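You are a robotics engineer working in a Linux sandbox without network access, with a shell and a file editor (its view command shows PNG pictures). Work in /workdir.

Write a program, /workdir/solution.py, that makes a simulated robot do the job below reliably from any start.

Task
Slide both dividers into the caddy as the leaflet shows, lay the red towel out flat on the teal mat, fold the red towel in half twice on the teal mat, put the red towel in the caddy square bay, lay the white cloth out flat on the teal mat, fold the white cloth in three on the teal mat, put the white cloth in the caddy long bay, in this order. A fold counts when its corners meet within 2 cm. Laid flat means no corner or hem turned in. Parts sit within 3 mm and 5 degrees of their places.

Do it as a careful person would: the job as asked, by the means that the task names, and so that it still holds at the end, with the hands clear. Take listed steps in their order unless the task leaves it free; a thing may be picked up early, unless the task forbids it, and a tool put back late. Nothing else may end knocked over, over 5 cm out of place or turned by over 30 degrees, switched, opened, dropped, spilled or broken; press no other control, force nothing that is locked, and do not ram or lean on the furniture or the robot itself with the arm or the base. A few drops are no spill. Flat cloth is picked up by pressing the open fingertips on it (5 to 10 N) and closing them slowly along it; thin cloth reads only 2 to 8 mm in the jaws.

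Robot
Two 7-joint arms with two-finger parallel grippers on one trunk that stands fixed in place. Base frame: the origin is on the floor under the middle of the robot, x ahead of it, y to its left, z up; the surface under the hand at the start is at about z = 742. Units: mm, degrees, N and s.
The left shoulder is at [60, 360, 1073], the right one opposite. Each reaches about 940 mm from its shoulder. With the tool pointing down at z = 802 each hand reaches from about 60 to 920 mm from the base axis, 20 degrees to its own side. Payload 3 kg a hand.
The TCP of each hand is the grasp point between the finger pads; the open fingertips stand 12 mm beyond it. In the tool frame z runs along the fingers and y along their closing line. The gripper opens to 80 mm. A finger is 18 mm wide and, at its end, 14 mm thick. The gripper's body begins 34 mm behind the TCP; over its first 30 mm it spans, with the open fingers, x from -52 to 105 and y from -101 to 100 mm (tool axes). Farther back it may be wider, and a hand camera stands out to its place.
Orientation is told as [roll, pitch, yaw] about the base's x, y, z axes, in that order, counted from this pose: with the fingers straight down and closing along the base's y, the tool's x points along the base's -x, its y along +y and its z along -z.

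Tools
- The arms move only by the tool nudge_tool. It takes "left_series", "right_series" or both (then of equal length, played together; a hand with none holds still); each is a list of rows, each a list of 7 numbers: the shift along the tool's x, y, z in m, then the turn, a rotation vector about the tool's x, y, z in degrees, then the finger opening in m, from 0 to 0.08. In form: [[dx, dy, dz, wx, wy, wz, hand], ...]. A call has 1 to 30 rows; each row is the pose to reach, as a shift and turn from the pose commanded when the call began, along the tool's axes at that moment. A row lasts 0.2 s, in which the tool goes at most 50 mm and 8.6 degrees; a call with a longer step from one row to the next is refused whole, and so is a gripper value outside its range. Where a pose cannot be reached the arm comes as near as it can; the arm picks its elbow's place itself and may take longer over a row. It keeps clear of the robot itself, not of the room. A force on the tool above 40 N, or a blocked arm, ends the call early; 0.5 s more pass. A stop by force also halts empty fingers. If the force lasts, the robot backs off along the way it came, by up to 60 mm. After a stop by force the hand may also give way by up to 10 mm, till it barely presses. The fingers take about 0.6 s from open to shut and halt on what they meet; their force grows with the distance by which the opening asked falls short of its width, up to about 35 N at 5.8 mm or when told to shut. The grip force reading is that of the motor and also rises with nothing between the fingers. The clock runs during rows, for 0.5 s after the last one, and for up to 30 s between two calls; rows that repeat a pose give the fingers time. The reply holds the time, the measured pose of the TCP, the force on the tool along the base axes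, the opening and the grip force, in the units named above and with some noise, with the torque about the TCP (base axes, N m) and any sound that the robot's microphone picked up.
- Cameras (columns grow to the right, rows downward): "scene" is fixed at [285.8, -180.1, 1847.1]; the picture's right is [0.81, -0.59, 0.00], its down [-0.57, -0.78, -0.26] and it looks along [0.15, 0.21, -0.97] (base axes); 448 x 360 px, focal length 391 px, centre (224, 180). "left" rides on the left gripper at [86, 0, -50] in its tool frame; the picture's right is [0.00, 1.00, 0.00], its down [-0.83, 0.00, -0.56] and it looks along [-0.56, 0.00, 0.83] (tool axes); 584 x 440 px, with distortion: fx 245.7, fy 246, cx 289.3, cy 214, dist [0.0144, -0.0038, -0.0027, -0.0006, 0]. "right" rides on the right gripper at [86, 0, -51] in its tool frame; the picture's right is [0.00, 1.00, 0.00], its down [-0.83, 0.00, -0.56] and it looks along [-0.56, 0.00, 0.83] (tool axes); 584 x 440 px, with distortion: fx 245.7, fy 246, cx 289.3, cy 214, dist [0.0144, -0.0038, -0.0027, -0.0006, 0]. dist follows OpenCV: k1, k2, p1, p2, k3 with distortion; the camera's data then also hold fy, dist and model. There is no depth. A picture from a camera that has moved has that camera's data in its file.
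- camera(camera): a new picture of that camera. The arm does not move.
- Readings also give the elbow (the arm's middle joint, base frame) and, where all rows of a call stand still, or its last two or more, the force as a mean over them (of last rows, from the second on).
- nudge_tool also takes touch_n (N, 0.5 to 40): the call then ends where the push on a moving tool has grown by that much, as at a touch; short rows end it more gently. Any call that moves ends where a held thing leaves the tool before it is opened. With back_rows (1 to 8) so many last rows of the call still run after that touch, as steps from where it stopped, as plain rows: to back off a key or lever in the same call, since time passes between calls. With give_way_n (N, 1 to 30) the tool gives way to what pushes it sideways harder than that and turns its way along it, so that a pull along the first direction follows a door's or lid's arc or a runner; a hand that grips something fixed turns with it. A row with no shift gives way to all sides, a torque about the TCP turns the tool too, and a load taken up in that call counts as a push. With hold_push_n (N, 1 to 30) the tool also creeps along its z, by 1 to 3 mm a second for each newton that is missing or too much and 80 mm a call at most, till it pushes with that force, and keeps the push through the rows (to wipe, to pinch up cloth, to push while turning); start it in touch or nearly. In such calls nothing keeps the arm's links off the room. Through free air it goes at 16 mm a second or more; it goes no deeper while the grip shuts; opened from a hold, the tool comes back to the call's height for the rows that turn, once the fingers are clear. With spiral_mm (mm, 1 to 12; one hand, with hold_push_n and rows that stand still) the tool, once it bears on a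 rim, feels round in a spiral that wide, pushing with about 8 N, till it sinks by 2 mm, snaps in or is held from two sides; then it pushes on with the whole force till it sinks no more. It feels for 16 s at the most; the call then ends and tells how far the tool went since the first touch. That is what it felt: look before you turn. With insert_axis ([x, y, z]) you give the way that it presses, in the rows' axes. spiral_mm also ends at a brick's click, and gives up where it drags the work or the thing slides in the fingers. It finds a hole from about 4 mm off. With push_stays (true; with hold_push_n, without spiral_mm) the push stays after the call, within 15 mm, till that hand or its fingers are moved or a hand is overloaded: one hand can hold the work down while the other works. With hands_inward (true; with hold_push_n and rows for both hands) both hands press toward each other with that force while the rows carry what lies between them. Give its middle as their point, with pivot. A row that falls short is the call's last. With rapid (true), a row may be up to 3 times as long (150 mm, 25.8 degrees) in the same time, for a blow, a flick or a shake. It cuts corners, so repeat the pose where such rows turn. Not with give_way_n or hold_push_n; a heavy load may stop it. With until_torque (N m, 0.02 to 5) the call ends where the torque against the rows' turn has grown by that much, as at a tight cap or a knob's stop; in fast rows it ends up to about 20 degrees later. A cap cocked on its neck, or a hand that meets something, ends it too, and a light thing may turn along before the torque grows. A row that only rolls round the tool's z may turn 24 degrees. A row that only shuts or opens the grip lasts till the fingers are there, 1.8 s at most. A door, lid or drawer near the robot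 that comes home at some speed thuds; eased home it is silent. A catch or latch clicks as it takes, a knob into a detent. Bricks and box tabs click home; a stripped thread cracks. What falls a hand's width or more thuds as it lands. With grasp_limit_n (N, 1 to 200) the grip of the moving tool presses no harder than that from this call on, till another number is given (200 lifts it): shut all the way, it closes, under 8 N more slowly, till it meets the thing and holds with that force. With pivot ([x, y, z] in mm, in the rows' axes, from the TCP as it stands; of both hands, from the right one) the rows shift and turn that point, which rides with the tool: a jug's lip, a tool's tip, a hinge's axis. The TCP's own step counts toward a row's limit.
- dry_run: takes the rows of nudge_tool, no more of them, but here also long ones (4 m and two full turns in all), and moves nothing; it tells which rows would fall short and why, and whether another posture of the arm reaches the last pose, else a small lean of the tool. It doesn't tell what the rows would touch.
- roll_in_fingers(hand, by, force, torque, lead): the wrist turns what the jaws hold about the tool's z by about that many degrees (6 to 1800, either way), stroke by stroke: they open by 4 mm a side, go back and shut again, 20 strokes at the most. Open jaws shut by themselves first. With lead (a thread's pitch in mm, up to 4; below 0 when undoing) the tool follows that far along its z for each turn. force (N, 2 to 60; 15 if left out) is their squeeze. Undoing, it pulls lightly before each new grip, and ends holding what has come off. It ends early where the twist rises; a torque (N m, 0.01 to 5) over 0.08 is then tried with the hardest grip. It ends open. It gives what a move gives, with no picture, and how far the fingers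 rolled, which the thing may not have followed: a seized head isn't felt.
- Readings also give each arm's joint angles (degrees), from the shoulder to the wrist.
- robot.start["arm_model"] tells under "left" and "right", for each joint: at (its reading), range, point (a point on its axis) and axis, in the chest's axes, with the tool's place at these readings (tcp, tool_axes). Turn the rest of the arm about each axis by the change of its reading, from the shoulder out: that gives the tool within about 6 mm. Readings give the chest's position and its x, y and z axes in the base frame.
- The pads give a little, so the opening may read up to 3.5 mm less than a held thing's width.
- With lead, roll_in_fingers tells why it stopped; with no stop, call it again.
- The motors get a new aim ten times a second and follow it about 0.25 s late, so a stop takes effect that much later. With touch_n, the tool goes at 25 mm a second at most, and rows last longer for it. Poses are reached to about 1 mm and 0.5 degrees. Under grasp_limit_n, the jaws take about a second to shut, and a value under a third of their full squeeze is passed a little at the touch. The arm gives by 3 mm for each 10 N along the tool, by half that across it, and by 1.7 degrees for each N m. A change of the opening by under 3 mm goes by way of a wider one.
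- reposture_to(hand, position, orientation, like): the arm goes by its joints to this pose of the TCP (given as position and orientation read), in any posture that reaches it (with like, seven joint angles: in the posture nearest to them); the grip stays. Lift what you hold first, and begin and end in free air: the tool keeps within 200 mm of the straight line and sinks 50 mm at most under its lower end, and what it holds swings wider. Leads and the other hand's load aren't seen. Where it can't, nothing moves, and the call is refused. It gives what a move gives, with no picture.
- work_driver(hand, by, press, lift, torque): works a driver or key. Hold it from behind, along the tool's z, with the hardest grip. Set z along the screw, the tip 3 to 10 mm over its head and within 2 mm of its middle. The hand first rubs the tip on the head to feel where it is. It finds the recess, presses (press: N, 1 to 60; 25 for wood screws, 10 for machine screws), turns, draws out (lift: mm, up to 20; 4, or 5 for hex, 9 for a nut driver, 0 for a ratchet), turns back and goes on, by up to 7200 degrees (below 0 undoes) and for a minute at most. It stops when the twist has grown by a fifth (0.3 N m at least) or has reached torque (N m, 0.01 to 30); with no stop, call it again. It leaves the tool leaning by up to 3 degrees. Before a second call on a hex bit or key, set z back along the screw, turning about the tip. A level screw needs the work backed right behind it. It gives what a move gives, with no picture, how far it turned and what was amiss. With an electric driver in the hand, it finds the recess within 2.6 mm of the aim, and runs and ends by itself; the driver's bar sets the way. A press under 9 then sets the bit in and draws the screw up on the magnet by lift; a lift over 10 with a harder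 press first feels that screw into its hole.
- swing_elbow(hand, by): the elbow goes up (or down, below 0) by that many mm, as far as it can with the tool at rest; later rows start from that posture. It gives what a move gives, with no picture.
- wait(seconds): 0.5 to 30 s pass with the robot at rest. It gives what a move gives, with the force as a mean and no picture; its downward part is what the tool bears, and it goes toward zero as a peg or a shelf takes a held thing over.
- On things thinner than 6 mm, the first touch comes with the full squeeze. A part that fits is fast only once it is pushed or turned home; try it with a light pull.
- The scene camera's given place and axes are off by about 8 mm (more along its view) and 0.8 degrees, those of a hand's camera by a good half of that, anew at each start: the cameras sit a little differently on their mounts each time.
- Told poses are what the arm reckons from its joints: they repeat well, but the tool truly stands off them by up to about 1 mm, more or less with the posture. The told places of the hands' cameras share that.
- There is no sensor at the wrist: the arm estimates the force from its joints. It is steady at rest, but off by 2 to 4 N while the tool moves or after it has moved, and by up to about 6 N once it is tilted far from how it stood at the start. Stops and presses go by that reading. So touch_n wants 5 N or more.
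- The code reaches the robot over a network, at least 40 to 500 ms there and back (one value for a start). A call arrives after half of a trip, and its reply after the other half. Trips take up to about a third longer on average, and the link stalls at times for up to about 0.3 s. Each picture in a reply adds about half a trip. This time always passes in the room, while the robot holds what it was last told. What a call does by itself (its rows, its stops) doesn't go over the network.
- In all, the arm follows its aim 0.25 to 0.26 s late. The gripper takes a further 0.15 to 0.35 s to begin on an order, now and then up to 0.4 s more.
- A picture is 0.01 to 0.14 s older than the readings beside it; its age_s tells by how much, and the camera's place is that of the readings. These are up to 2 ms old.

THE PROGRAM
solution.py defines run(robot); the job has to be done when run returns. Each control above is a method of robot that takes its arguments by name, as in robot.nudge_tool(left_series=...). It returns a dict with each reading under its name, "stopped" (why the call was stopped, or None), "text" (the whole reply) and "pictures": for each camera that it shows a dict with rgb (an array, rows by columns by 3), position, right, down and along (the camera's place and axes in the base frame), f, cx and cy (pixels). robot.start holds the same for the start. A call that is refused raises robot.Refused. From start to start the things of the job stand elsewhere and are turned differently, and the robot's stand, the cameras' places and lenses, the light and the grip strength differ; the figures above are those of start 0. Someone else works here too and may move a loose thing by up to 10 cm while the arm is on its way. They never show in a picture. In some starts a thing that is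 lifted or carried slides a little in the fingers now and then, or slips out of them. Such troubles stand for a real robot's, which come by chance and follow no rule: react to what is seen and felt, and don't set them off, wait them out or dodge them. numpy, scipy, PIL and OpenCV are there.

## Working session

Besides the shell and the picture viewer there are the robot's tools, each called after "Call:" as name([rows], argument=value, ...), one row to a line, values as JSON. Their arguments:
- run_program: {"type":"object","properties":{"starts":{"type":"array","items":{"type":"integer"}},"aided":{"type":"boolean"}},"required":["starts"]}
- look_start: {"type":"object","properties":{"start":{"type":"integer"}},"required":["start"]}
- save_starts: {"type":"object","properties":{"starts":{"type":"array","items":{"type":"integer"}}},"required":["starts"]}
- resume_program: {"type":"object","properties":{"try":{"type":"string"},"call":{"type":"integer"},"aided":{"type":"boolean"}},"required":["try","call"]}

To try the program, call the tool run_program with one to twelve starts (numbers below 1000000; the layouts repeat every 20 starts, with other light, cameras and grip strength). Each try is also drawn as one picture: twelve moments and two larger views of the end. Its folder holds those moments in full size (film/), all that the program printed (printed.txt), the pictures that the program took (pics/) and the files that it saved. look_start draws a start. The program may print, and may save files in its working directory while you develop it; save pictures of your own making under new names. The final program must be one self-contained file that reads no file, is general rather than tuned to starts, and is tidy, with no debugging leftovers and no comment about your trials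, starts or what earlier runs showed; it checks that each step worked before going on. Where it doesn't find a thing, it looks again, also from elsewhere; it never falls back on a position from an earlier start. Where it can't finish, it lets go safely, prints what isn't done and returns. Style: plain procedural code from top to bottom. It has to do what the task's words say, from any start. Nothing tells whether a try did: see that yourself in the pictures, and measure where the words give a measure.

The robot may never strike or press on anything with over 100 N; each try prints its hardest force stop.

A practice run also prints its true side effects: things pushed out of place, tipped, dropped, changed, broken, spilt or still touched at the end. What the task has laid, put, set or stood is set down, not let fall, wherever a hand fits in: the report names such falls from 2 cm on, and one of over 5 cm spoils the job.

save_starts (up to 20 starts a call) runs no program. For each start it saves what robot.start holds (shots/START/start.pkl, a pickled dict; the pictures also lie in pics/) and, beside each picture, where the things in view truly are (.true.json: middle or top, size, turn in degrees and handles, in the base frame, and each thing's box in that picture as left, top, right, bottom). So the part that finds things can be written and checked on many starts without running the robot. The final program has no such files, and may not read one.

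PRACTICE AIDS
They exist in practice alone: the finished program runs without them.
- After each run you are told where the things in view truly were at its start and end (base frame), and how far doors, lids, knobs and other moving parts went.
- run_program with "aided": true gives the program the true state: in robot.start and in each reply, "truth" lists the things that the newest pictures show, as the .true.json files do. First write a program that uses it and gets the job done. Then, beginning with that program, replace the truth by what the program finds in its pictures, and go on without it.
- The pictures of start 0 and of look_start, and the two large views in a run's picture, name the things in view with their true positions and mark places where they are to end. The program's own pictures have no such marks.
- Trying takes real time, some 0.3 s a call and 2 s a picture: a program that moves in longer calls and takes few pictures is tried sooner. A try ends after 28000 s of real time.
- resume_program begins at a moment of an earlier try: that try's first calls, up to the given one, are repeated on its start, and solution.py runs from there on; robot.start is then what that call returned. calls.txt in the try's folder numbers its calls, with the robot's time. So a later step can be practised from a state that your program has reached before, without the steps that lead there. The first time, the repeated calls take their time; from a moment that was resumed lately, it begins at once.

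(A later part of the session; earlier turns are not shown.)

```bash
cd /workdir/dev; cat p20_vision.py p30_survey.py
```

```text
# ---------------------------------------------------------------- seeing

def mounted(view, mount):
    """The view as seen from a camera that sits off its told place by mount (shift, then turn, in its own axes)."""
    place, frame = view["told"]
    return dict(view, place=place + frame @ mount[:3],
                frame=frame @ Rotation.from_rotvec(mount[3:6], degrees=True).as_matrix())


def view_of(picture, hand):
    frame = Rotation.from_matrix(np.column_stack([picture["right"], picture["down"], picture["along"]])).as_matrix()
    lens = np.array([[picture["f"], 0, picture["cx"]], [0, picture.get("fy", picture["f"]), picture["cy"]], [0, 0, 1.0]])
    view = mounted({"rgb": np.asarray(picture["rgb"], np.float32) * STATE["balance"][hand],
                    "told": (np.array(picture["position"], float), frame),
                    "lens": lens, "dist": np.array(picture.get("dist", np.zeros(5)), float),
                    "tcp": position(hand), "tool": axes(hand), "opening": opening(hand)}, STATE["mount"][hand])
    view["free"] = clear_of_hand(view)
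    return view


def look(hand):
    return view_of(STATE["robot"].camera(camera=hand)["pictures"][hand], hand)


def pixels_of(view, points):
    """Where the points show in the picture; points out of sight get a place outside it."""
    local = (np.asarray(points, float) - view["place"]) @ view["frame"]
    depth = np.maximum(local[..., 2], 1e-6)
    x, y = local[..., 0] / depth, local[..., 1] / depth
    excess = np.maximum(np.hypot(x, y) / 1.9, 1.0)
    x, y = x / excess, y / excess
    k1, k2, p1, p2, k3 = view["dist"]
    r2 = x * x + y * y
    swell = 1 + r2 * (k1 + r2 * (k2 + r2 * k3))
    u = view["lens"][0, 0] * (x * swell + 2 * p1 * x * y + p2 * (r2 + 2 * x * x)) + view["lens"][0, 2]
    v = view["lens"][1, 1] * (y * swell + 2 * p2 * x * y + p1 * (r2 + 2 * y * y)) + view["lens"][1, 2]
    return np.stack([u, v], axis=-1)


def rays_of(view, pixels):
    flat = cv2.undistortPoints(np.asarray(pixels, float).reshape(-1, 1, 2), view["lens"], view["dist"]).reshape(-1, 2)
    return np.column_stack([flat, np.ones(len(flat))]) @ view["frame"].T


def on_plane(view, pixels, point, normal=UP):
    """Where the pixels' rays meet the plane through the point."""
    rays = rays_of(view, pixels)
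    return view["place"] + rays * ((np.asarray(point) - view["place"]) @ normal / (rays @ normal))[:, None]


def sample(image, pixels, outside=0.0):
    pixels = np.asarray(pixels, np.float32)
    return cv2.remap(image, pixels[..., 0].copy(), pixels[..., 1].copy(), cv2.INTER_LINEAR,
                     borderMode=cv2.BORDER_CONSTANT, borderValue=(outside,) * 3)


def tints(rgb):
    """Redness and blueness against green, each between -1 and 1 and free of brightness."""
    red, green, blue = np.moveaxis(cv2.GaussianBlur(rgb, (0, 0), 0.8), -1, 0)
    return (red - green) / (red + green + 6), (blue - green) / (blue + green + 6)


def light(view, weights):
    """A mix of the colour channels in linear light, in which blurred edges keep their place."""
    return (128 * (view["rgb"] / 128) ** 2.1) @ np.float32(weights)


def colour_mask(rgb, colour):
    redness, blueness = tints(rgb)
    if colour == "teal":
        return (redness < -0.17) & (blueness > -0.2)
    if colour == "yellow":
        return (blueness < -0.6) & (redness < 0.4)
    if colour == "red":
        return (redness + 0.6 * blueness > 0.13) & (redness > 0.12) & (blueness > -0.45)
    neutral = (redness > -0.12) & (redness < 0.16) & (blueness > -0.15 + 0.2 * np.maximum(redness, 0))
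    return neutral & (rgb.sum(axis=-1) > 12)


def blobs(mask, least):
    """The connected parts of a mask that have at least so many pixels, largest first."""
    count, labels, stats, _ = cv2.connectedComponentsWithStats(mask.astype(np.uint8), connectivity=4)
    order = 1 + np.argsort(-stats[1:, cv2.CC_STAT_AREA])
    return [labels == k for k in order if stats[k, cv2.CC_STAT_AREA] >= least]


def clear_of_hand(view):
    """The part of a hand's picture that its own fingers and body leave free."""
    free = np.ones(view["rgb"].shape[:2], np.uint8)
    half = view["opening"] / 2
    for side in (-1, 1):
        for box in ([(x, y, z) for x in (-14, 14) for y in (half - 4, half + 19) for z in (-14, 16)],
                    [(x, y, z) for x in (-16, 17) for y in (half + 2, half + 33) for z in (-6, -36)]):
            corners = view["tcp"] + np.array(box) * [1, side, 1] @ view["tool"].T
            cv2.fillConvexPoly(free, cv2.convexHull(pixels_of(view, corners).astype(np.int32)), 0)
    body = view["tcp"] + np.array([[24, 0, -29]]) @ view["tool"].T
    free[max(int(pixels_of(view, body)[0, 1]), 0):] = 0
    return free


def plan(view, z, middle, half, grain=1.0):
    """A picture of the plane at height z from straight above: rows run along x, columns along y."""
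    ticks = np.arange(-half, half + grain / 2, grain)
    xs, ys = np.meshgrid(middle[0] + ticks, middle[1] + ticks, indexing="ij")
    pixels = pixels_of(view, np.stack([xs, ys, np.full_like(xs, z)], axis=-1))
    return {"rgb": sample(view["rgb"], pixels), "seen": sample(view["free"].astype(np.float32), pixels) > 0.99,
            "origin": np.asarray(middle[:2], float) - half, "grain": grain}


def outline(chart, mask):
    """The outer border of a mask in a plan, as points in the base frame, counter-clockwise."""
    borders, _ = cv2.findContours(mask.astype(np.uint8), cv2.RETR_EXTERNAL, cv2.CHAIN_APPROX_NONE)
    points = chart["origin"] + max(borders, key=len)[:, 0, ::-1] * chart["grain"]
    return points if cv2.contourArea(points.astype(np.float32), True) > 0 else points[::-1]


def box_round(points):
    """Middle, heading of the longer side, length and width of the least rectangle round the points."""
    middle, (length, width), angle = cv2.minAreaRect(np.asarray(points, np.float32))
    if length < width:
        length, width, angle = width, length, angle + 90
    return np.array(middle, float), wrapped(angle, 0, 180), length, width


def box_corners(middle, angle, length, width, z):
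    along = towards(angle)
    return np.array([at(middle + a * along * length / 2 + b * across(along) * width / 2, z)
                     for a, b in ((-1, -1), (1, -1), (1, 1), (-1, 1))])


def edge_pixels(view, signal, start, end, inward, search, least):
    """Where the signal rises most steeply towards the inside, near the picture of the line from start to end."""
    shares = np.linspace(0.06, 0.94, 40)[:, None]
    points = start + (end - start) * shares
    base = pixels_of(view, points)
    run = pixels_of(view, points + unit(end - start)) - base
    normal = np.column_stack([-run[:, 1], run[:, 0]]) / np.maximum(np.linalg.norm(run, axis=1), 1e-9)[:, None]
    normal *= np.sign(np.sum(normal * (pixels_of(view, points + inward) - base), axis=1))[:, None]
    offsets = np.arange(-search - 2, search + 2.01, 0.25)
    grid = base[:, None] + normal[:, None] * offsets[:, None]
    sideways = normal[:, None, ::-1] * [1, -1]
    profiles = np.mean([sample(signal, grid + k * sideways) for k in (-2, -1, 0, 1, 2)], axis=0)
    slopes = 4 * ndimage.gaussian_filter1d(profiles, 3.0, axis=1, order=1)
    peaks = 1 + np.argmax(slopes[:, 1:-1], axis=1)
    before, top, after = (slopes[np.arange(len(base)), peaks + k] for k in (-1, 0, 1))
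    found = offsets[peaks] + 0.125 * (after - before) / np.maximum(2 * top - before - after, 1e-6)
    free = sample(view["free"].astype(np.float32), grid).min(axis=1) > 0.99
    return (base + normal * found[:, None])[free & (np.abs(found) < search) & (top > least)]


def misses(view, pixels, start, end):
    """How many pixels each of these lies off the picture of the line from start to end."""
    if not len(pixels):
        return np.zeros(0)
    return rays_of(view, pixels) @ unit(np.cross(start - view["place"], end - view["place"])) * view["lens"][0, 0]


# ---------------------------------------------------------------- the bench, the mat and the caddy

def lift_clear(hands):
    """Raise low hands straight up, clear of everything on the bench."""
    clear = STATE["mat"]["z"] + 150
    low = {hand: (at(position(hand), clear),) for hand in hands if position(hand)[2] < clear - 10}
    if low:
        move(low)


def park(*hands):
    """Raise the hands and draw them back to their own sides."""
    lift_clear(hands)
    for hand in hands:
        place = np.array([410.0, 470.0 * SIDE[hand], STATE["mat"]["z"] + 270])
        if np.linalg.norm(position(hand) - place) < 10:
            continue
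        if not holding(hand):
            swing(hand, place, turned(-30 * SIDE[hand]))
        if np.linalg.norm(position(hand) - place) > 10:
            move({hand: (place, turned(-30 * SIDE[hand]))})


def let_go():
    """Set down on the mat whatever the hands hold, and draw them back."""
    for hand in HANDS:
        if holding(hand):
            if not holding(other(hand)):
                park(other(hand))
                over = at(STATE["mat"]["middle"], max(position(hand)[2], STATE["mat"]["z"] + 150))
                move({hand: [(at(position(hand), over[2]),), (over, turned())]})
            lowering = {each: (at(position(each), STATE["mat"]["z"] + TIP + 6),) for each in HANDS if holding(each)}
            move(lowering, step=5.0, touch_n=8)
            set_grip({each: 40.0 for each in lowering}, 2)
    park(*HANDS)


def look_down(hand, xy, height, yaw=0.0):
    """A picture from that high over a point of the bench."""
    place, pose = camera_pose(at(xy, STATE["mat"]["z"] + height), yaw)
    lift_clear([hand])
    if abs(elbow_offset(hand)) > 25:
        swing(hand, place, pose)
    go({hand: (place, pose, 80.0)}, rest=1)
    return look(hand)


def search(finder, what, hands=HANDS):
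    """Look over the bench, from one place after another, until the finder gives something."""
    for x, y, height in ((520, 290, 450), (500, 130, 480), (650, 400, 480), (400, 480, 420)):
        for hand in (hand for hand in hands if not holding(hand)):
            if abs(position(other(hand))[1]) < 380 and y < 250:
                park(other(hand))
            found = finder(look_down(hand, (x, y * SIDE[hand]), height))
            if found is not None:
                return found
    raise Trouble(f"the {what} was not found")


def spot_mat(view):
    chart = plan(view, STATE["mat"]["z"], view["place"], 600, 2.0)
    for part in blobs(colour_mask(chart["rgb"], "teal"), 10000)[:1]:
        middle, angle, length, width = box_round(outline(chart, part))
        if width > 0.75 * MAT_SIZE[1]:
            return {"middle": middle, "angle": angle, "length": length, "width": width, "z": STATE["mat"]["z"]}
    return None


def feel_mat(hand):
    """Find the mat's height by resting the shut fingertips on it."""
    mat = STATE["mat"]
    go({hand: [(at(mat["middle"], mat["z"] + 160), turned(), 0.0), (at(mat["middle"], mat["z"] + TIP + 18),)]}, rest=1)
    if not move({hand: (at(mat["middle"], mat["z"] - 10),)}, step=3.0, touch_n=6):
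        raise Trouble("the mat was not felt")
    play({hand: [(position(hand), axes(hand), 0.0)] * 6}, hold_push_n=6)
    show("felt", [hand])  #D
    mat["z"] = position(hand)[2] - TIP - 0.5
    go({hand: (position(hand) + 100 * UP, None, 80.0)})


def calibrate(hand):
    """Find how the hand's camera truly sits, and the mat's place, from views of the mat's edges."""
    mat = STATE["mat"]
    views = []
    for ahead, height, yaw, pitch in ((0, 350, -75 * SIDE[hand], 24), (0, 350, 75 * SIDE[hand], 24),
                                      (-140, 220, 0, -3), (35, 260, 0, 36)):
        go({hand: camera_pose(at(mat["middle"] + [ahead, 0], mat["z"] + height), yaw, pitch)}, rest=1)
        views.append(look(hand))
    guess = np.array([0, 0, 0, 0, 0, 0, *mat["middle"], mat["angle"], mat["length"], mat["width"], mat["z"]], float)
    for reach in (22, 6, 2.5):
        corners = box_corners(guess[6:8], *guess[8:])
        edges = [(view, k, edge_pixels(mounted(view, guess), light(view, (-1, 1, 0)), corners[k - 1], corners[k],
                                       unit(2 * corners.mean(axis=0) - corners[k - 1] - corners[k]), reach, 3))
                 for view in views for k in range(4)]

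        def errors(values):
            box = box_corners(values[6:8], *values[8:])
            return np.concatenate([misses(mounted(view, values), pixels, box[k - 1], box[k]) for view, k, pixels in edges]
                                  + [values[:3] / 20, values[3:6] / 2, [2 * (values[11] - mat["z"])]])

        guess = least_squares(errors, guess, loss="soft_l1", f_scale=0.3).x
    if np.sum(np.abs(errors(guess)) < 0.5) < 250:
        raise Trouble(f"the {hand} camera could not be set by the mat's edges")
    STATE["mount"][hand] = guess[:6]
    STATE["mat"] = {"middle": guess[6:8], "angle": guess[8], "length": guess[9], "width": guess[10], "z": mat["z"]}
    log("calibrated", hand, guess)  #D
    tint = np.median(views[0]["rgb"][colour_mask(views[0]["rgb"], "teal")], axis=0)
    STATE["balance"][hand] = np.float32(MAT_TINT * tint[1] / tint)


def mat_heading():
    return wrapped(STATE["mat"]["angle"], 0, 90)


def on_mat(ahead, left):
    """A point given from the mat's middle, along its sides."""
    return STATE["mat"]["middle"] + ahead * towards(mat_heading()) + left * across(towards(mat_heading()))


def rim_level():
    return STATE["mat"]["z"] - MAT_THICKNESS + CADDY_HEIGHT


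def spot_caddy(view):
    """The caddy's rough place: a grey square with coloured bench all round it."""
    grain = 4.0
    chart = plan(view, rim_level(), view["place"], 560, grain)
    grey = np.where(chart["seen"], 2.0 * colour_mask(chart["rgb"], "grey") - 1, 0).astype(np.float32)
    ticks = np.arange(-60, 61) * grain
    xs, ys = np.meshgrid(ticks, ticks, indexing="ij")
    best = (0.0, None)
    for angle in range(-45, 45, 3):
        c, s = towards(angle)
        inside = CADDY_SIZE / 2 - np.maximum(np.abs(c * xs + s * ys), np.abs(c * ys - s * xs))
        band, ring = (inside > 0) & (inside < 40), (inside < 0) & (inside > -14)
        score = cv2.filter2D(grey, -1, np.float32(band / band.sum() - ring / ring.sum()), borderType=cv2.BORDER_CONSTANT)
        if score.max() > best[0]:
            cell = np.array(np.unravel_index(np.argmax(score), score.shape))
            best = (score.max(), {"middle": chart["origin"] + cell * grain, "angle": float(angle)})
    return best[1] if best[0] > 1.1 else None


def fit_caddy(view, caddy):
    """The caddy's exact place, from the outline of its rounded rim; None if the picture does not bear it out."""
    signal = -np.abs(light(view, (1, -1, 0))) - np.abs(light(view, (0, 1, -1)))
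    yellow = ndimage.binary_dilation(colour_mask(view["rgb"], "yellow"), iterations=2)
    view = dict(view, free=view["free"] & ~yellow)
    guess = np.array([*caddy["middle"], caddy["angle"], 0.0])

    def sides(values):
        for k in range(4):
            outward = towards(values[2] + 90 * k)
            from_outside = (view["place"][:2] - values[:2]) @ outward > CADDY_SIZE / 2
            z = rim_level() + values[3] - (CADDY_HEIGHT - 2 if from_outside else 2)
            middle = values[:2] + outward * (CADDY_SIZE / 2 - 2)
            yield at(middle - 150 * across(outward), z), at(middle + 150 * across(outward), z), at(outward, 0)

    for reach in (12, 4, 2):
        edges = [edge_pixels(view, signal, start + 2 * outward, end + 2 * outward, -outward, reach, 2.5)
                 for start, end, outward in sides(guess)]

        def errors(values):
            parts = [[values[3] / 2], (values[:3] - guess[:3]) / 100]
            for pixels, (start, end, outward) in zip(edges, sides(values)):
                clear = unit(np.cross(end - start, start - view["place"]))
                clear *= 2 * np.sign(clear @ outward)
                parts.append(misses(view, pixels, start + clear, end + clear))
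            return parts

        guess = least_squares(lambda values: np.concatenate(errors(values)), guess, loss="cauchy", f_scale=0.5).x
    agreeing = [np.sum(np.abs(part) < 0.8) for part in errors(guess)[2:]]
    if sorted(agreeing)[1] < 6 or sum(agreeing) < 40:
        return None
    return {"middle": guess[:2], "angle": guess[2]}


def in_caddy(caddy, along, left):
    """A point given in the caddy's own axes: along the long divider, and towards the short one's side."""
    return caddy["middle"] + along * towards(caddy["angle"]) + left * across(towards(caddy["angle"]))


def ribs_show(view, caddy):
    """How plainly ribs show where the leaflet has the three slots, on walls that are otherwise smooth."""
    wall = CADDY_SIZE / 2 - 8
    shade = np.log(cv2.GaussianBlur(view["rgb"].mean(axis=2), (0, 0), 0.6) + 8)
    total = 0.0
    for slot, run in (((-wall, LONG_SLOT), (0, 1)), ((wall, LONG_SLOT), (0, 1)), ((SHORT_SLOT, wall), (1, 0))):
        grid = [[at(in_caddy(caddy, *(np.array(slot) + k * np.array(run))), rim_level() - depth) for k in range(-14, 15)]
                for depth in range(4, 28, 4)]
        total += np.abs(np.diff(sample(shade, pixels_of(view, grid)), axis=1)).mean()
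    return total


def find_caddy():
    """Find the caddy and which way round it stands."""
    for height in (360, 420):
        caddy = search(spot_caddy, "caddy", ("right", "left"))
        hand = nearer_hand(caddy["middle"])
        hand = other(hand) if holding(hand) else hand
        park(other(hand))
        view = look_down(hand, caddy["middle"], height)
        caddy = fit_caddy(view, spot_caddy(view) or caddy)
        if caddy is not None:
            ways = [dict(caddy, angle=wrapped(caddy["angle"] + turn)) for turn in (0, 90, 180, 270)]
            STATE["caddy"] = max(ways, key=lambda way: ribs_show(view, way))
            return
    raise Trouble("the caddy's rim was not made out")


def survey():
    """Find the mat, set both cameras by it, and find the caddy."""
    STATE["mat"] = search(spot_mat, "teal mat")
    for hand in ("right", "left"):
        park(other(hand))
        if hand == "right":
            feel_mat(hand)
        calibrate(hand)
    park("left")
    find_caddy()
```

```bash
cd /workdir/dev; cat p50_cloth_seeing.py; sed -n 1,260p p60_cloth.py
```

```text
# ---------------------------------------------------------------- seeing cloth

def white_mask(chart):
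    """What is pale and colourless on the bench, leaving out the caddy and whatever stands behind the mat."""
    grey = colour_mask(chart["rgb"], "grey")
    parts = blobs(ndimage.binary_opening(~grey & chart["seen"] & (chart["rgb"].sum(axis=-1) > 90), iterations=3), 3000)
    if not parts:
        return np.zeros_like(grey)
    coloured, bench = np.any(parts, axis=0), np.zeros(grey.shape, np.uint8)
    cv2.fillConvexPoly(bench, cv2.convexHull(np.argwhere(coloured)[:, ::-1].astype(np.int32)), 1)
    size = CADDY_SIZE + 6
    for box in (box_corners(STATE["caddy"]["middle"], STATE["caddy"]["angle"], size, size, 0),
                box_corners(on_mat(MAT_SIZE[0] / 2 + 208, 0), mat_heading(), 400, MAT_SIZE[1], 0)):
        cv2.fillConvexPoly(bench, np.int32((box[:, :2] - chart["origin"]) / chart["grain"])[:, ::-1], 0)
    return grey & (bench > 0) & (chart["rgb"][..., 1] > 0.7 * np.median(chart["rgb"][coloured, 1]))


def spot_cloth(views, colour):
    """The cloth's outline and shading, and whether all of it shows; glare, which moves from view to view, drops out."""
    middle = np.mean([view["place"] for view in views], axis=0)
    charts = [plan(view, STATE["mat"]["z"] + 2, middle, 380) for view in views]
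    chart, seen = charts[0], np.all([chart["seen"] for chart in charts], axis=0)
    masks = [colour_mask(chart["rgb"], "red") if colour == "red" else white_mask(chart) for chart in charts]
    mask = ndimage.binary_opening(np.all(masks, axis=0) & seen, iterations=2)
    hidden = ~ndimage.binary_erosion(seen, iterations=3)
    shade = np.log(cv2.GaussianBlur(chart["rgb"].sum(axis=2), (0, 0), 1.0) + 20)
    found = []
    for part in blobs(mask, 6000)[:4]:
        part = cv2.morphologyEx(part.astype(np.uint8), cv2.MORPH_CLOSE, cv2.getStructuringElement(cv2.MORPH_ELLIPSE, (17, 17))) > 0
        border = resampled(outline(chart, part))
        inner = ndimage.binary_erosion(ndimage.binary_fill_holes(part), iterations=5)
        if box_round(border)[2] < 1.55 * CLOTH_SIDE and box_round(border)[3] > 45:
            found.append(dict(box_of(border), border=border, whole=not (part & hidden).any(),
                              points=chart["origin"] + np.argwhere(inner), shades=shade[inner]))
    return max(found, key=lambda cloth: cloth["whole"], default=None)


def see_cloth(colour, near):
    """Look down on the cloth, which is thought to lie near this point."""
    for _ in range(4):
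        hand = "left" if near[1] > -170 else "right"
        park(other(hand))
        asides = (80, -80) if colour == "white" and np.abs(from_mat(near)).max() > 70 else (0,)
        found = spot_cloth([look_down(hand, np.minimum(near + [0, aside], [620, 440]), 380) for aside in asides], colour)
        cloth = found or search(lambda view: spot_cloth([view], colour), CLOTH_NAME[colour])
        if found and cloth["whole"] and np.linalg.norm(cloth["middle"] - near) < 110:
            return cloth
        near = cloth["middle"]
    raise Trouble(f"the {CLOTH_NAME[colour]} is not seen whole")


def box_of(border):
    """The least rectangle round an outline, and how far its worst corner is from the outline."""
    middle, angle, length, width = box_round(border)
    gaps = [np.linalg.norm(border - corner[:2], axis=1).min() for corner in box_corners(middle, angle, length, width, 0)]
    return {"middle": middle, "angle": angle, "length": length, "width": width, "gap": max(gaps),
            "area": cv2.contourArea(border.astype(np.float32))}


def unevenness(cloth, point, radius):
    """How much the cloth's shading varies round a point: about 0 where it lies smooth, 1 or more at a fold."""
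    shades = cloth["shades"][np.linalg.norm(cloth["points"] - point, axis=1) < radius]
    return math.log((shades.std() + 0.004) / 0.016) if len(shades) > 20 else 2.0


def resampled(border, spacing=1.0):
    """A closed line, smoothed and with evenly spaced points."""
    border = ndimage.gaussian_filter1d(border.astype(float), 1.2, axis=0, mode="wrap")
    loop = np.vstack([border, border[:1]])
    run = np.concatenate([[0.0], np.cumsum(np.linalg.norm(np.diff(loop, axis=0), axis=1))])
    marks = np.arange(0, run[-1], spacing)
    return np.column_stack([np.interp(marks, run, loop[:, k]) for k in (0, 1)])


def corners_of(cloth):
    """The tips of an outline, in order round it, each with the two edges that leave it and a mark for how like a true corner it is."""
    border, count = cloth["border"], len(cloth["border"])
    ahead, behind = np.roll(border, -14, axis=0) - border, border - np.roll(border, 14, axis=0)
    bend = np.degrees(np.arctan2(behind[:, 0] * ahead[:, 1] - behind[:, 1] * ahead[:, 0], np.sum(ahead * behind, axis=1)))
    corners = []
    for k in np.flatnonzero((bend > 42) & (bend == ndimage.maximum_filter1d(bend, 25, mode="wrap"))):
        edges, waviness = [], 0.0
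        for way in (1, -1):
            points = border[(k + way * np.arange(4, 30)) % count]
            direction = np.linalg.svd(points - points.mean(axis=0), full_matrices=False)[2][0]
            direction *= np.sign(direction @ (points[-1] - points[0]))
            edges.append((points.mean(axis=0), direction))
            waviness += np.std((points - points.mean(axis=0)) @ across(direction))
        angle = (heading(edges[1][1]) - heading(edges[0][1])) % 360
        tip, bluntness = border[k], 10.0
        if 30 < angle < 140:
            meeting = edges[0][0] + edges[0][1] * np.linalg.solve(np.column_stack([edges[0][1], -edges[1][1]]), edges[1][0] - edges[0][0])[0]
            bluntness = np.linalg.norm(meeting - tip)
            tip = meeting if bluntness < 4 else tip
        flaw = abs(angle - 88) / 18 + waviness / 2 + max(bluntness - 2, 0) / 6 + 1.4 * unevenness(cloth, tip, 22)
        corners.append({"tip": tip, "index": k, "angle": angle, "inward": towards(heading(edges[0][1]) + angle / 2), "flaw": flaw})
    return corners


# ---------------------------------------------------------------- handling cloth
# A grip is a dict of the tool's axes and of where the TCP stands with the fingers open (start) and shut (end).
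TUNE = dict(push=9, rounds=7, shake=1, inset=16, bite=(34, 34, 40, 42), roll=(2.4, 2.9, 3.0, 3.6), tilt=20, over=12, prefer=0, lead=13.0, drop=22, foldh=18,
            hshare=0.5, hturn=0, zover=4, side=0, stowh=18)


def over_mat(xy, height):
    """The place for the TCP that has the fingertips this high over the mat's level."""
    return at(xy, STATE["mat"]["z"] + TIP + height)


def from_mat(xy):
    """How far ahead of the mat's middle and how far left of it a point is."""
    return (xy - on_mat(0, 0)) @ np.column_stack([towards(mat_heading()), across(towards(mat_heading()))])


def work_place():
    """The middle of a cloth that is laid out: a little to the left, which keeps the right hand off the caddy."""
    return on_mat(-18, 10)


def easy_yaw(hand, closing):
    """The yaw, easiest on the wrist, that has the fingers close along this direction."""
    return wrapped(heading(closing) + 90, -45 * SIDE[hand], 180)


def upright(hand, yaw, gap=CLOTH_SIDE):
    """Tool axes for work on the mat: the camera lifted a little, or the right hand leaning away where the left one is close."""
    leans = (0.0, 8.0) if hand == "left" else (-13.0, 7.0)
    return turned(yaw, np.interp(gap, (135, 200), leans))


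def leaning(pose, way, angle):
    """The tool axes with the hand leant over towards this direction."""
    return Rotation.from_rotvec(angle * at(across(way), 0), degrees=True).as_matrix() @ pose


def on_cloth(border, points):
    return all(cv2.pointPolygonTest(border.astype(np.float32), tuple(point), False) > 0 for point in points)


def surface_grip(border, tip, closing, wide=44.0):
    """A pinch of the top layer, as near to a tip of the outline as both open fingertips stand on the cloth; or None."""
    feet = np.array([a * (wide / 2 + 13) * closing + b * 10 * across(closing) for a in (-1, 1) for b in (-1, 1)])
    shifts = np.array(list(itertools.product(np.arange(-66, 67, 3.0), repeat=2)))
    for shift in shifts[np.argsort(np.linalg.norm(shifts, axis=1))]:
        if on_cloth(border, tip + shift + feet):
            return {"start": tip + shift, "end": tip + shift, "wide": wide, "bite": 32.0}
    return None


def edge_grip(border, point, inward, yaw, layers=1):
    """A pinch of all layers at the edge near a point: one fingertip holds the cloth down, the other sweeps the edge up to it."""
    bite, lead = TUNE["bite"][layers - 1], TUNE["lead"] if layers == 1 else 13.0
    offsets = (border - point) @ np.column_stack([inward, across(inward)])
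    lanes = [offsets[(np.abs(offsets[:, 1] - lane) < 1.5) & (np.abs(offsets[:, 0]) < 40), 0] for lane in (-8, 0, 8)]
    if not all(len(lane) for lane in lanes):
        return None
    edge = [lane.min() for lane in lanes]
    pad = point + (np.median(edge) + bite) * inward
    wide = min(bite + lead + np.median(edge) - min(edge), 70.0)
    if not on_cloth(border, [pad + a * inward + b * across(inward) for a in (0, 12) for b in (-8, 8)]):
        return None
    start = pad - wide / 2 * inward
    return {"start": start, "end": pad + 2 * inward, "wide": wide, "bite": bite, "pad": pad,
            "pose": leaning(turned(yaw), inward, -TUNE["roll"][layers - 1])}


def corner_grip(border, tip, inward, sideways, yaw, layers=1):
    """An edge pinch as near to a corner as there is room for the fingertips; or None."""
    grips = (edge_grip(border, tip + inset * sideways, inward, yaw, layers) for inset in range(16 if layers == 1 else 12, 38, 2))
    return next((grip for grip in grips if grip), None)


def edge_point(border, through, outward):
    """Where a line through a point leaves the outline, in this direction."""
    offsets = (border - through) @ np.column_stack([outward, across(outward)])
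    lane = offsets[np.abs(offsets[:, 1]) < 4, 0]
    if not len(lane):
        raise Trouble("the cloth has an odd shape")
    return through + lane.max() * outward


def touch_down(grips):
    """Bring the open fingertips to just over the cloth."""
    hovers = {hand: over_mat(grip["start"], 110) for hand, grip in grips.items()}
    if len(grips) == 2:
        between = hovers["left"] - hovers["right"]
        hovers = {hand: hovers[hand] + SIDE[hand] * unit(between) * max(240 - np.linalg.norm(between), 0) / 2 for hand in HANDS}
    halfway = {}
    for hand, grip in grips.items():
        height = max(position(hand)[2], hovers[hand][2])
        yaw = (yaw_and_lean(hand, axes(hand))[0] + yaw_and_lean(hand, grip["pose"])[0]) / 2
        halfway[hand] = [(at(position(hand), height),), (at((position(hand) + hovers[hand]) / 2, height), turned(yaw))]
    go(halfway)
    go({hand: (hovers[hand], grip["pose"], grip["wide"]) for hand, grip in grips.items()})
    go({hand: [(over_mat(grip["start"], 70),), (over_mat(grip["start"], 36),)] for hand, grip in grips.items()}, rest=1)
    move({hand: (over_mat(grip["start"], 7), grip["pose"]) for hand, grip in grips.items()}, step=5.0, touch_n=12)


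def press_through(rows, push):
    """Keep the fingertips pressed on the cloth through these rows of (point, axes, opening), going on after a stop."""
    for _ in range(5):
        why = play({hand: [(at(xy, position(hand)[2]), pose, grip) for xy, pose, grip in each[:1] * 5 + each]
                    for hand, each in rows.items()}, hold_push_n=push)
        if not why:
            return
        show("JOLT", list(rows))  #D
        row = re.search(r"row (\d+)", why)
        done = max(int(row.group(1)) - 7, 0) if row else 0
        rows = {hand: each[min(done, len(each) - 1):] for hand, each in rows.items()}
        push = max(push - 1.0, 6.0)


def pinch(grips):
    """Press the open fingertips on the cloth, close them slowly along it, and raise it a little."""
    touch_down(grips)
    shares = [*np.linspace(0, 1, int(max(grip["wide"] for grip in grips.values()) / 4) + 1), 1, 1]
    press_through({hand: [(grip["start"] + share * (grip["end"] - grip["start"]), grip["pose"], (1 - share) * grip["wide"])
                          for share in shares] for hand, grip in grips.items()}, TUNE["push"])
    set_grip({hand: 0.0 for hand in grips})
    show("pinched", list(grips))  #D
    move({hand: (position(hand) + 10 * UP, None, 0.0) for hand in grips}, step=4.0, rest=2)
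    log("raised", *[opening(hand) for hand in grips], "edge" if all("pad" in g for g in grips.values()) else "face")  #D
    if not all(holding(hand) for hand in grips):
        move({hand: (position(hand) - 6 * UP,) for hand in grips}, step=5.0)
        release(grips)
        raise Trouble("the fingers did not catch the cloth")


def carry(goals, step=24.0, rest=0):
    """Move with cloth in the fingers."""
    why = move(goals, step, rest)
    if not all(holding(hand) for hand in goals):
        raise Trouble("the cloth slipped out of the fingers")
    if why:
        raise Trouble(why)


def release(hands, wide=28.0):
    """Open the fingers and draw them back out of the cloth."""
    set_grip({hand: wide for hand in hands})
    move({hand: (position(hand) - 75 * axes(hand)[:, 2],) for hand in hands}, step=16.0)


def drop_edge(hands, way, wide=56.0):
    """Let a trailed edge fall forward: the leading finger opens away from it while the other stays."""
    play({hand: [(position(hand) + at(share * wide / 2 * way, 0), axes(hand), wide) for share in (0, 0.1, 0.3, 0.55, 0.8, 0.95)]
          for hand in hands})


def side_by_side(middle, gap, height, turn):
    """Waypoints for both hands, this far apart about a point, with their cameras outward."""
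    return {hand: (over_mat(middle + SIDE[hand] * gap / 2 * across(towards(turn)), height), upright(hand, turn - 90 * SIDE[hand], gap))
            for hand in HANDS}


def together(*steps):
    return {hand: [step[hand] for step in steps] for hand in HANDS}


def hands_gap():
    return np.linalg.norm(position("left") - position("right"))


def drag(hand, grip, end, height):
    """Pinch the cloth and trail it straight to a point."""
    park(other(hand))
    pinch({hand: grip})
    way = unit(end - grip["end"])
    carry({hand: [(over_mat(grip["end"] + 12 * way, height),), (over_mat(end - 12 * way, height),), (over_mat(end, 10),)]}, rest=1)
    release([hand], 44.0)


def pinch_pair(grips):
    """Make two edge pinches side by side; where they lie close, the right hand goes first and leans away."""
    between = grips["left"]["end"] - grips["right"]["end"]
    if np.linalg.norm(between) > 165:
        pinch(grips)
        return
    park("left")
    pinch({"right": grips["right"]})
    pose = upright("right", yaw_and_lean("right", grips["right"]["pose"])[0], 0)
    carry({"right": (at(grips["right"]["end"] - 3 * unit(between), STATE["mat"]["z"] + 12) - TIP * pose[:, 2], pose)}, step=8.0)
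    pinch({"left": grips["left"]})


def shake():
    """Shake out the hanging cloth."""
    play({hand: [(position(hand) + rise * UP, axes(hand), 0.0) for rise in (60, -10, 90, -10, 90, -10, 0, 0)] for hand in HANDS}, rapid=True)


def lay_out(hem):
    """Lift the cloth by the two corners of a hem, draw the hem straight, and trail the cloth onto the mat."""
    turn, grips = hem["turn"], hem["grips"]
    (pinch_pair if hem["by edge"] else pinch)(grips)
    way = -towards(mat_heading()) * np.sign(hem["inward"] @ towards(turn))
    end = work_place() + (CLOTH_SIDE / 2 - grips["left"]["bite"] + 4) * way
    if not hem["by edge"]:
        end = end + 35 * across(towards(mat_heading()))
    start, gap, held = end - 235 * way, hands_gap(), (position("left") + position("right"))[:2] / 2
    for shares in ((0.0, 0.25, 0.5), (0.75, 1.0)):
        carry(together(*[side_by_side(held + (start - held) * share, gap, 130 + 130 * share ** 0.5, turn + (mat_heading() - turn) * share)
                         for share in shares]), step=30.0)
        raise_elbow("left")
    move(side_by_side(start, CLOTH_SIDE - 18, 260, mat_heading()), step=4.0, touch_n=6)
    gap = hands_gap() - 7
    log("gap", gap)  #D
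    carry(side_by_side(start, gap, 260, mat_heading()))
    if TUNE["shake"]:
        shake()
    low = TUNE["drop"] if hem["by edge"] else 6
    steps = [(-230, 232), (-25, 44), (6, max(low, 24)), (2, low)]
    carry(together(*[side_by_side(end + ahead * way, gap, height, mat_heading()) for ahead, height in steps]), step=22.0, rest=1)
    if hem["by edge"]:
        drop_edge(HANDS, way)
    else:
        set_grip({hand: 10.0 for hand in HANDS}, 2)
        press_through({hand: [(position(hand)[:2] + 24 * share * way, axes(hand), 10 + 44 * share) for share in [*np.linspace(0, 1, 9), 1, 1]]
                       for hand in HANDS}, 5.0)
    release(HANDS, 56.0)
    return way


def in_reach(hand, grip):
    """Whether the hand can make this grip, with its body clear of the dividers and of what stands behind the mat."""
    dividers = [plate_point(plate, along, 0, DIVIDER_HEIGHT / 2) for plate in map(seated_plate, DIVIDER_LENGTH)
                for along in np.linspace(-plate["length"] / 2, plate["length"] / 2, 25)]
    x, y, z = ((dividers - over_mat(grip["start"], 0)) @ grip["pose"]).T
    touching = (z < -31) & (x > -54) & (x < 108) & (np.abs(y) < np.where(x < 36, 104, 45))
    ahead, left = from_mat(grip["start"])
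    behind = max(from_mat((over_mat(grip["start"], 0) + grip["pose"] @ [x, y, 0])[:2])[0] for x in (-40, 40) for y in (-100, 100))
    return (stretch_to(hand, grip["start"]) < REACH - 10 and not touching.any() and ahead > -175
            and behind < (236 if left < 290 else 280))


def grips_for(border, ends, inward, turn):
    """Grips for the two corners of a hem: at the edge where both hands have room to stand upright, else on the cloth's face."""
    yaws = {hand: turn - 90 * SIDE[hand] for hand in HANDS}
    grips = {hand: corner_grip(border, ends[hand]["tip"], inward, -SIDE[hand] * across(towards(turn)), yaws[hand]) for hand in HANDS}
    if all(grips.values()) and np.linalg.norm(grips["left"]["end"] - grips["right"]["end"]) > 118:
        return grips, True
    grips = {hand: surface_grip(border, ends[hand]["tip"], inward) for hand in HANDS}
    gap = np.linalg.norm(grips["left"]["end"] - grips["right"]["end"]) if all(grips.values()) else 0.0
    if gap < 100:
        return None, False
    return {hand: dict(grips[hand], pose=upright(hand, yaws[hand], gap)) for hand in HANDS}, False


def best_hem(cloth, trailed):
    """The two corners most likely to be the ends of one hem that both hands can take, with a mark for how doubtful that is.

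    trailed is the direction in which the cloth was last drawn; the hem that came last then is the likeliest to be clean.
    """
    border, hems = cloth["border"], []
    for first, second in itertools.permutations(corners_of(cloth), 2):
        chord = second["tip"] - first["tip"]
        length, inward = np.linalg.norm(chord), across(unit(chord))
```

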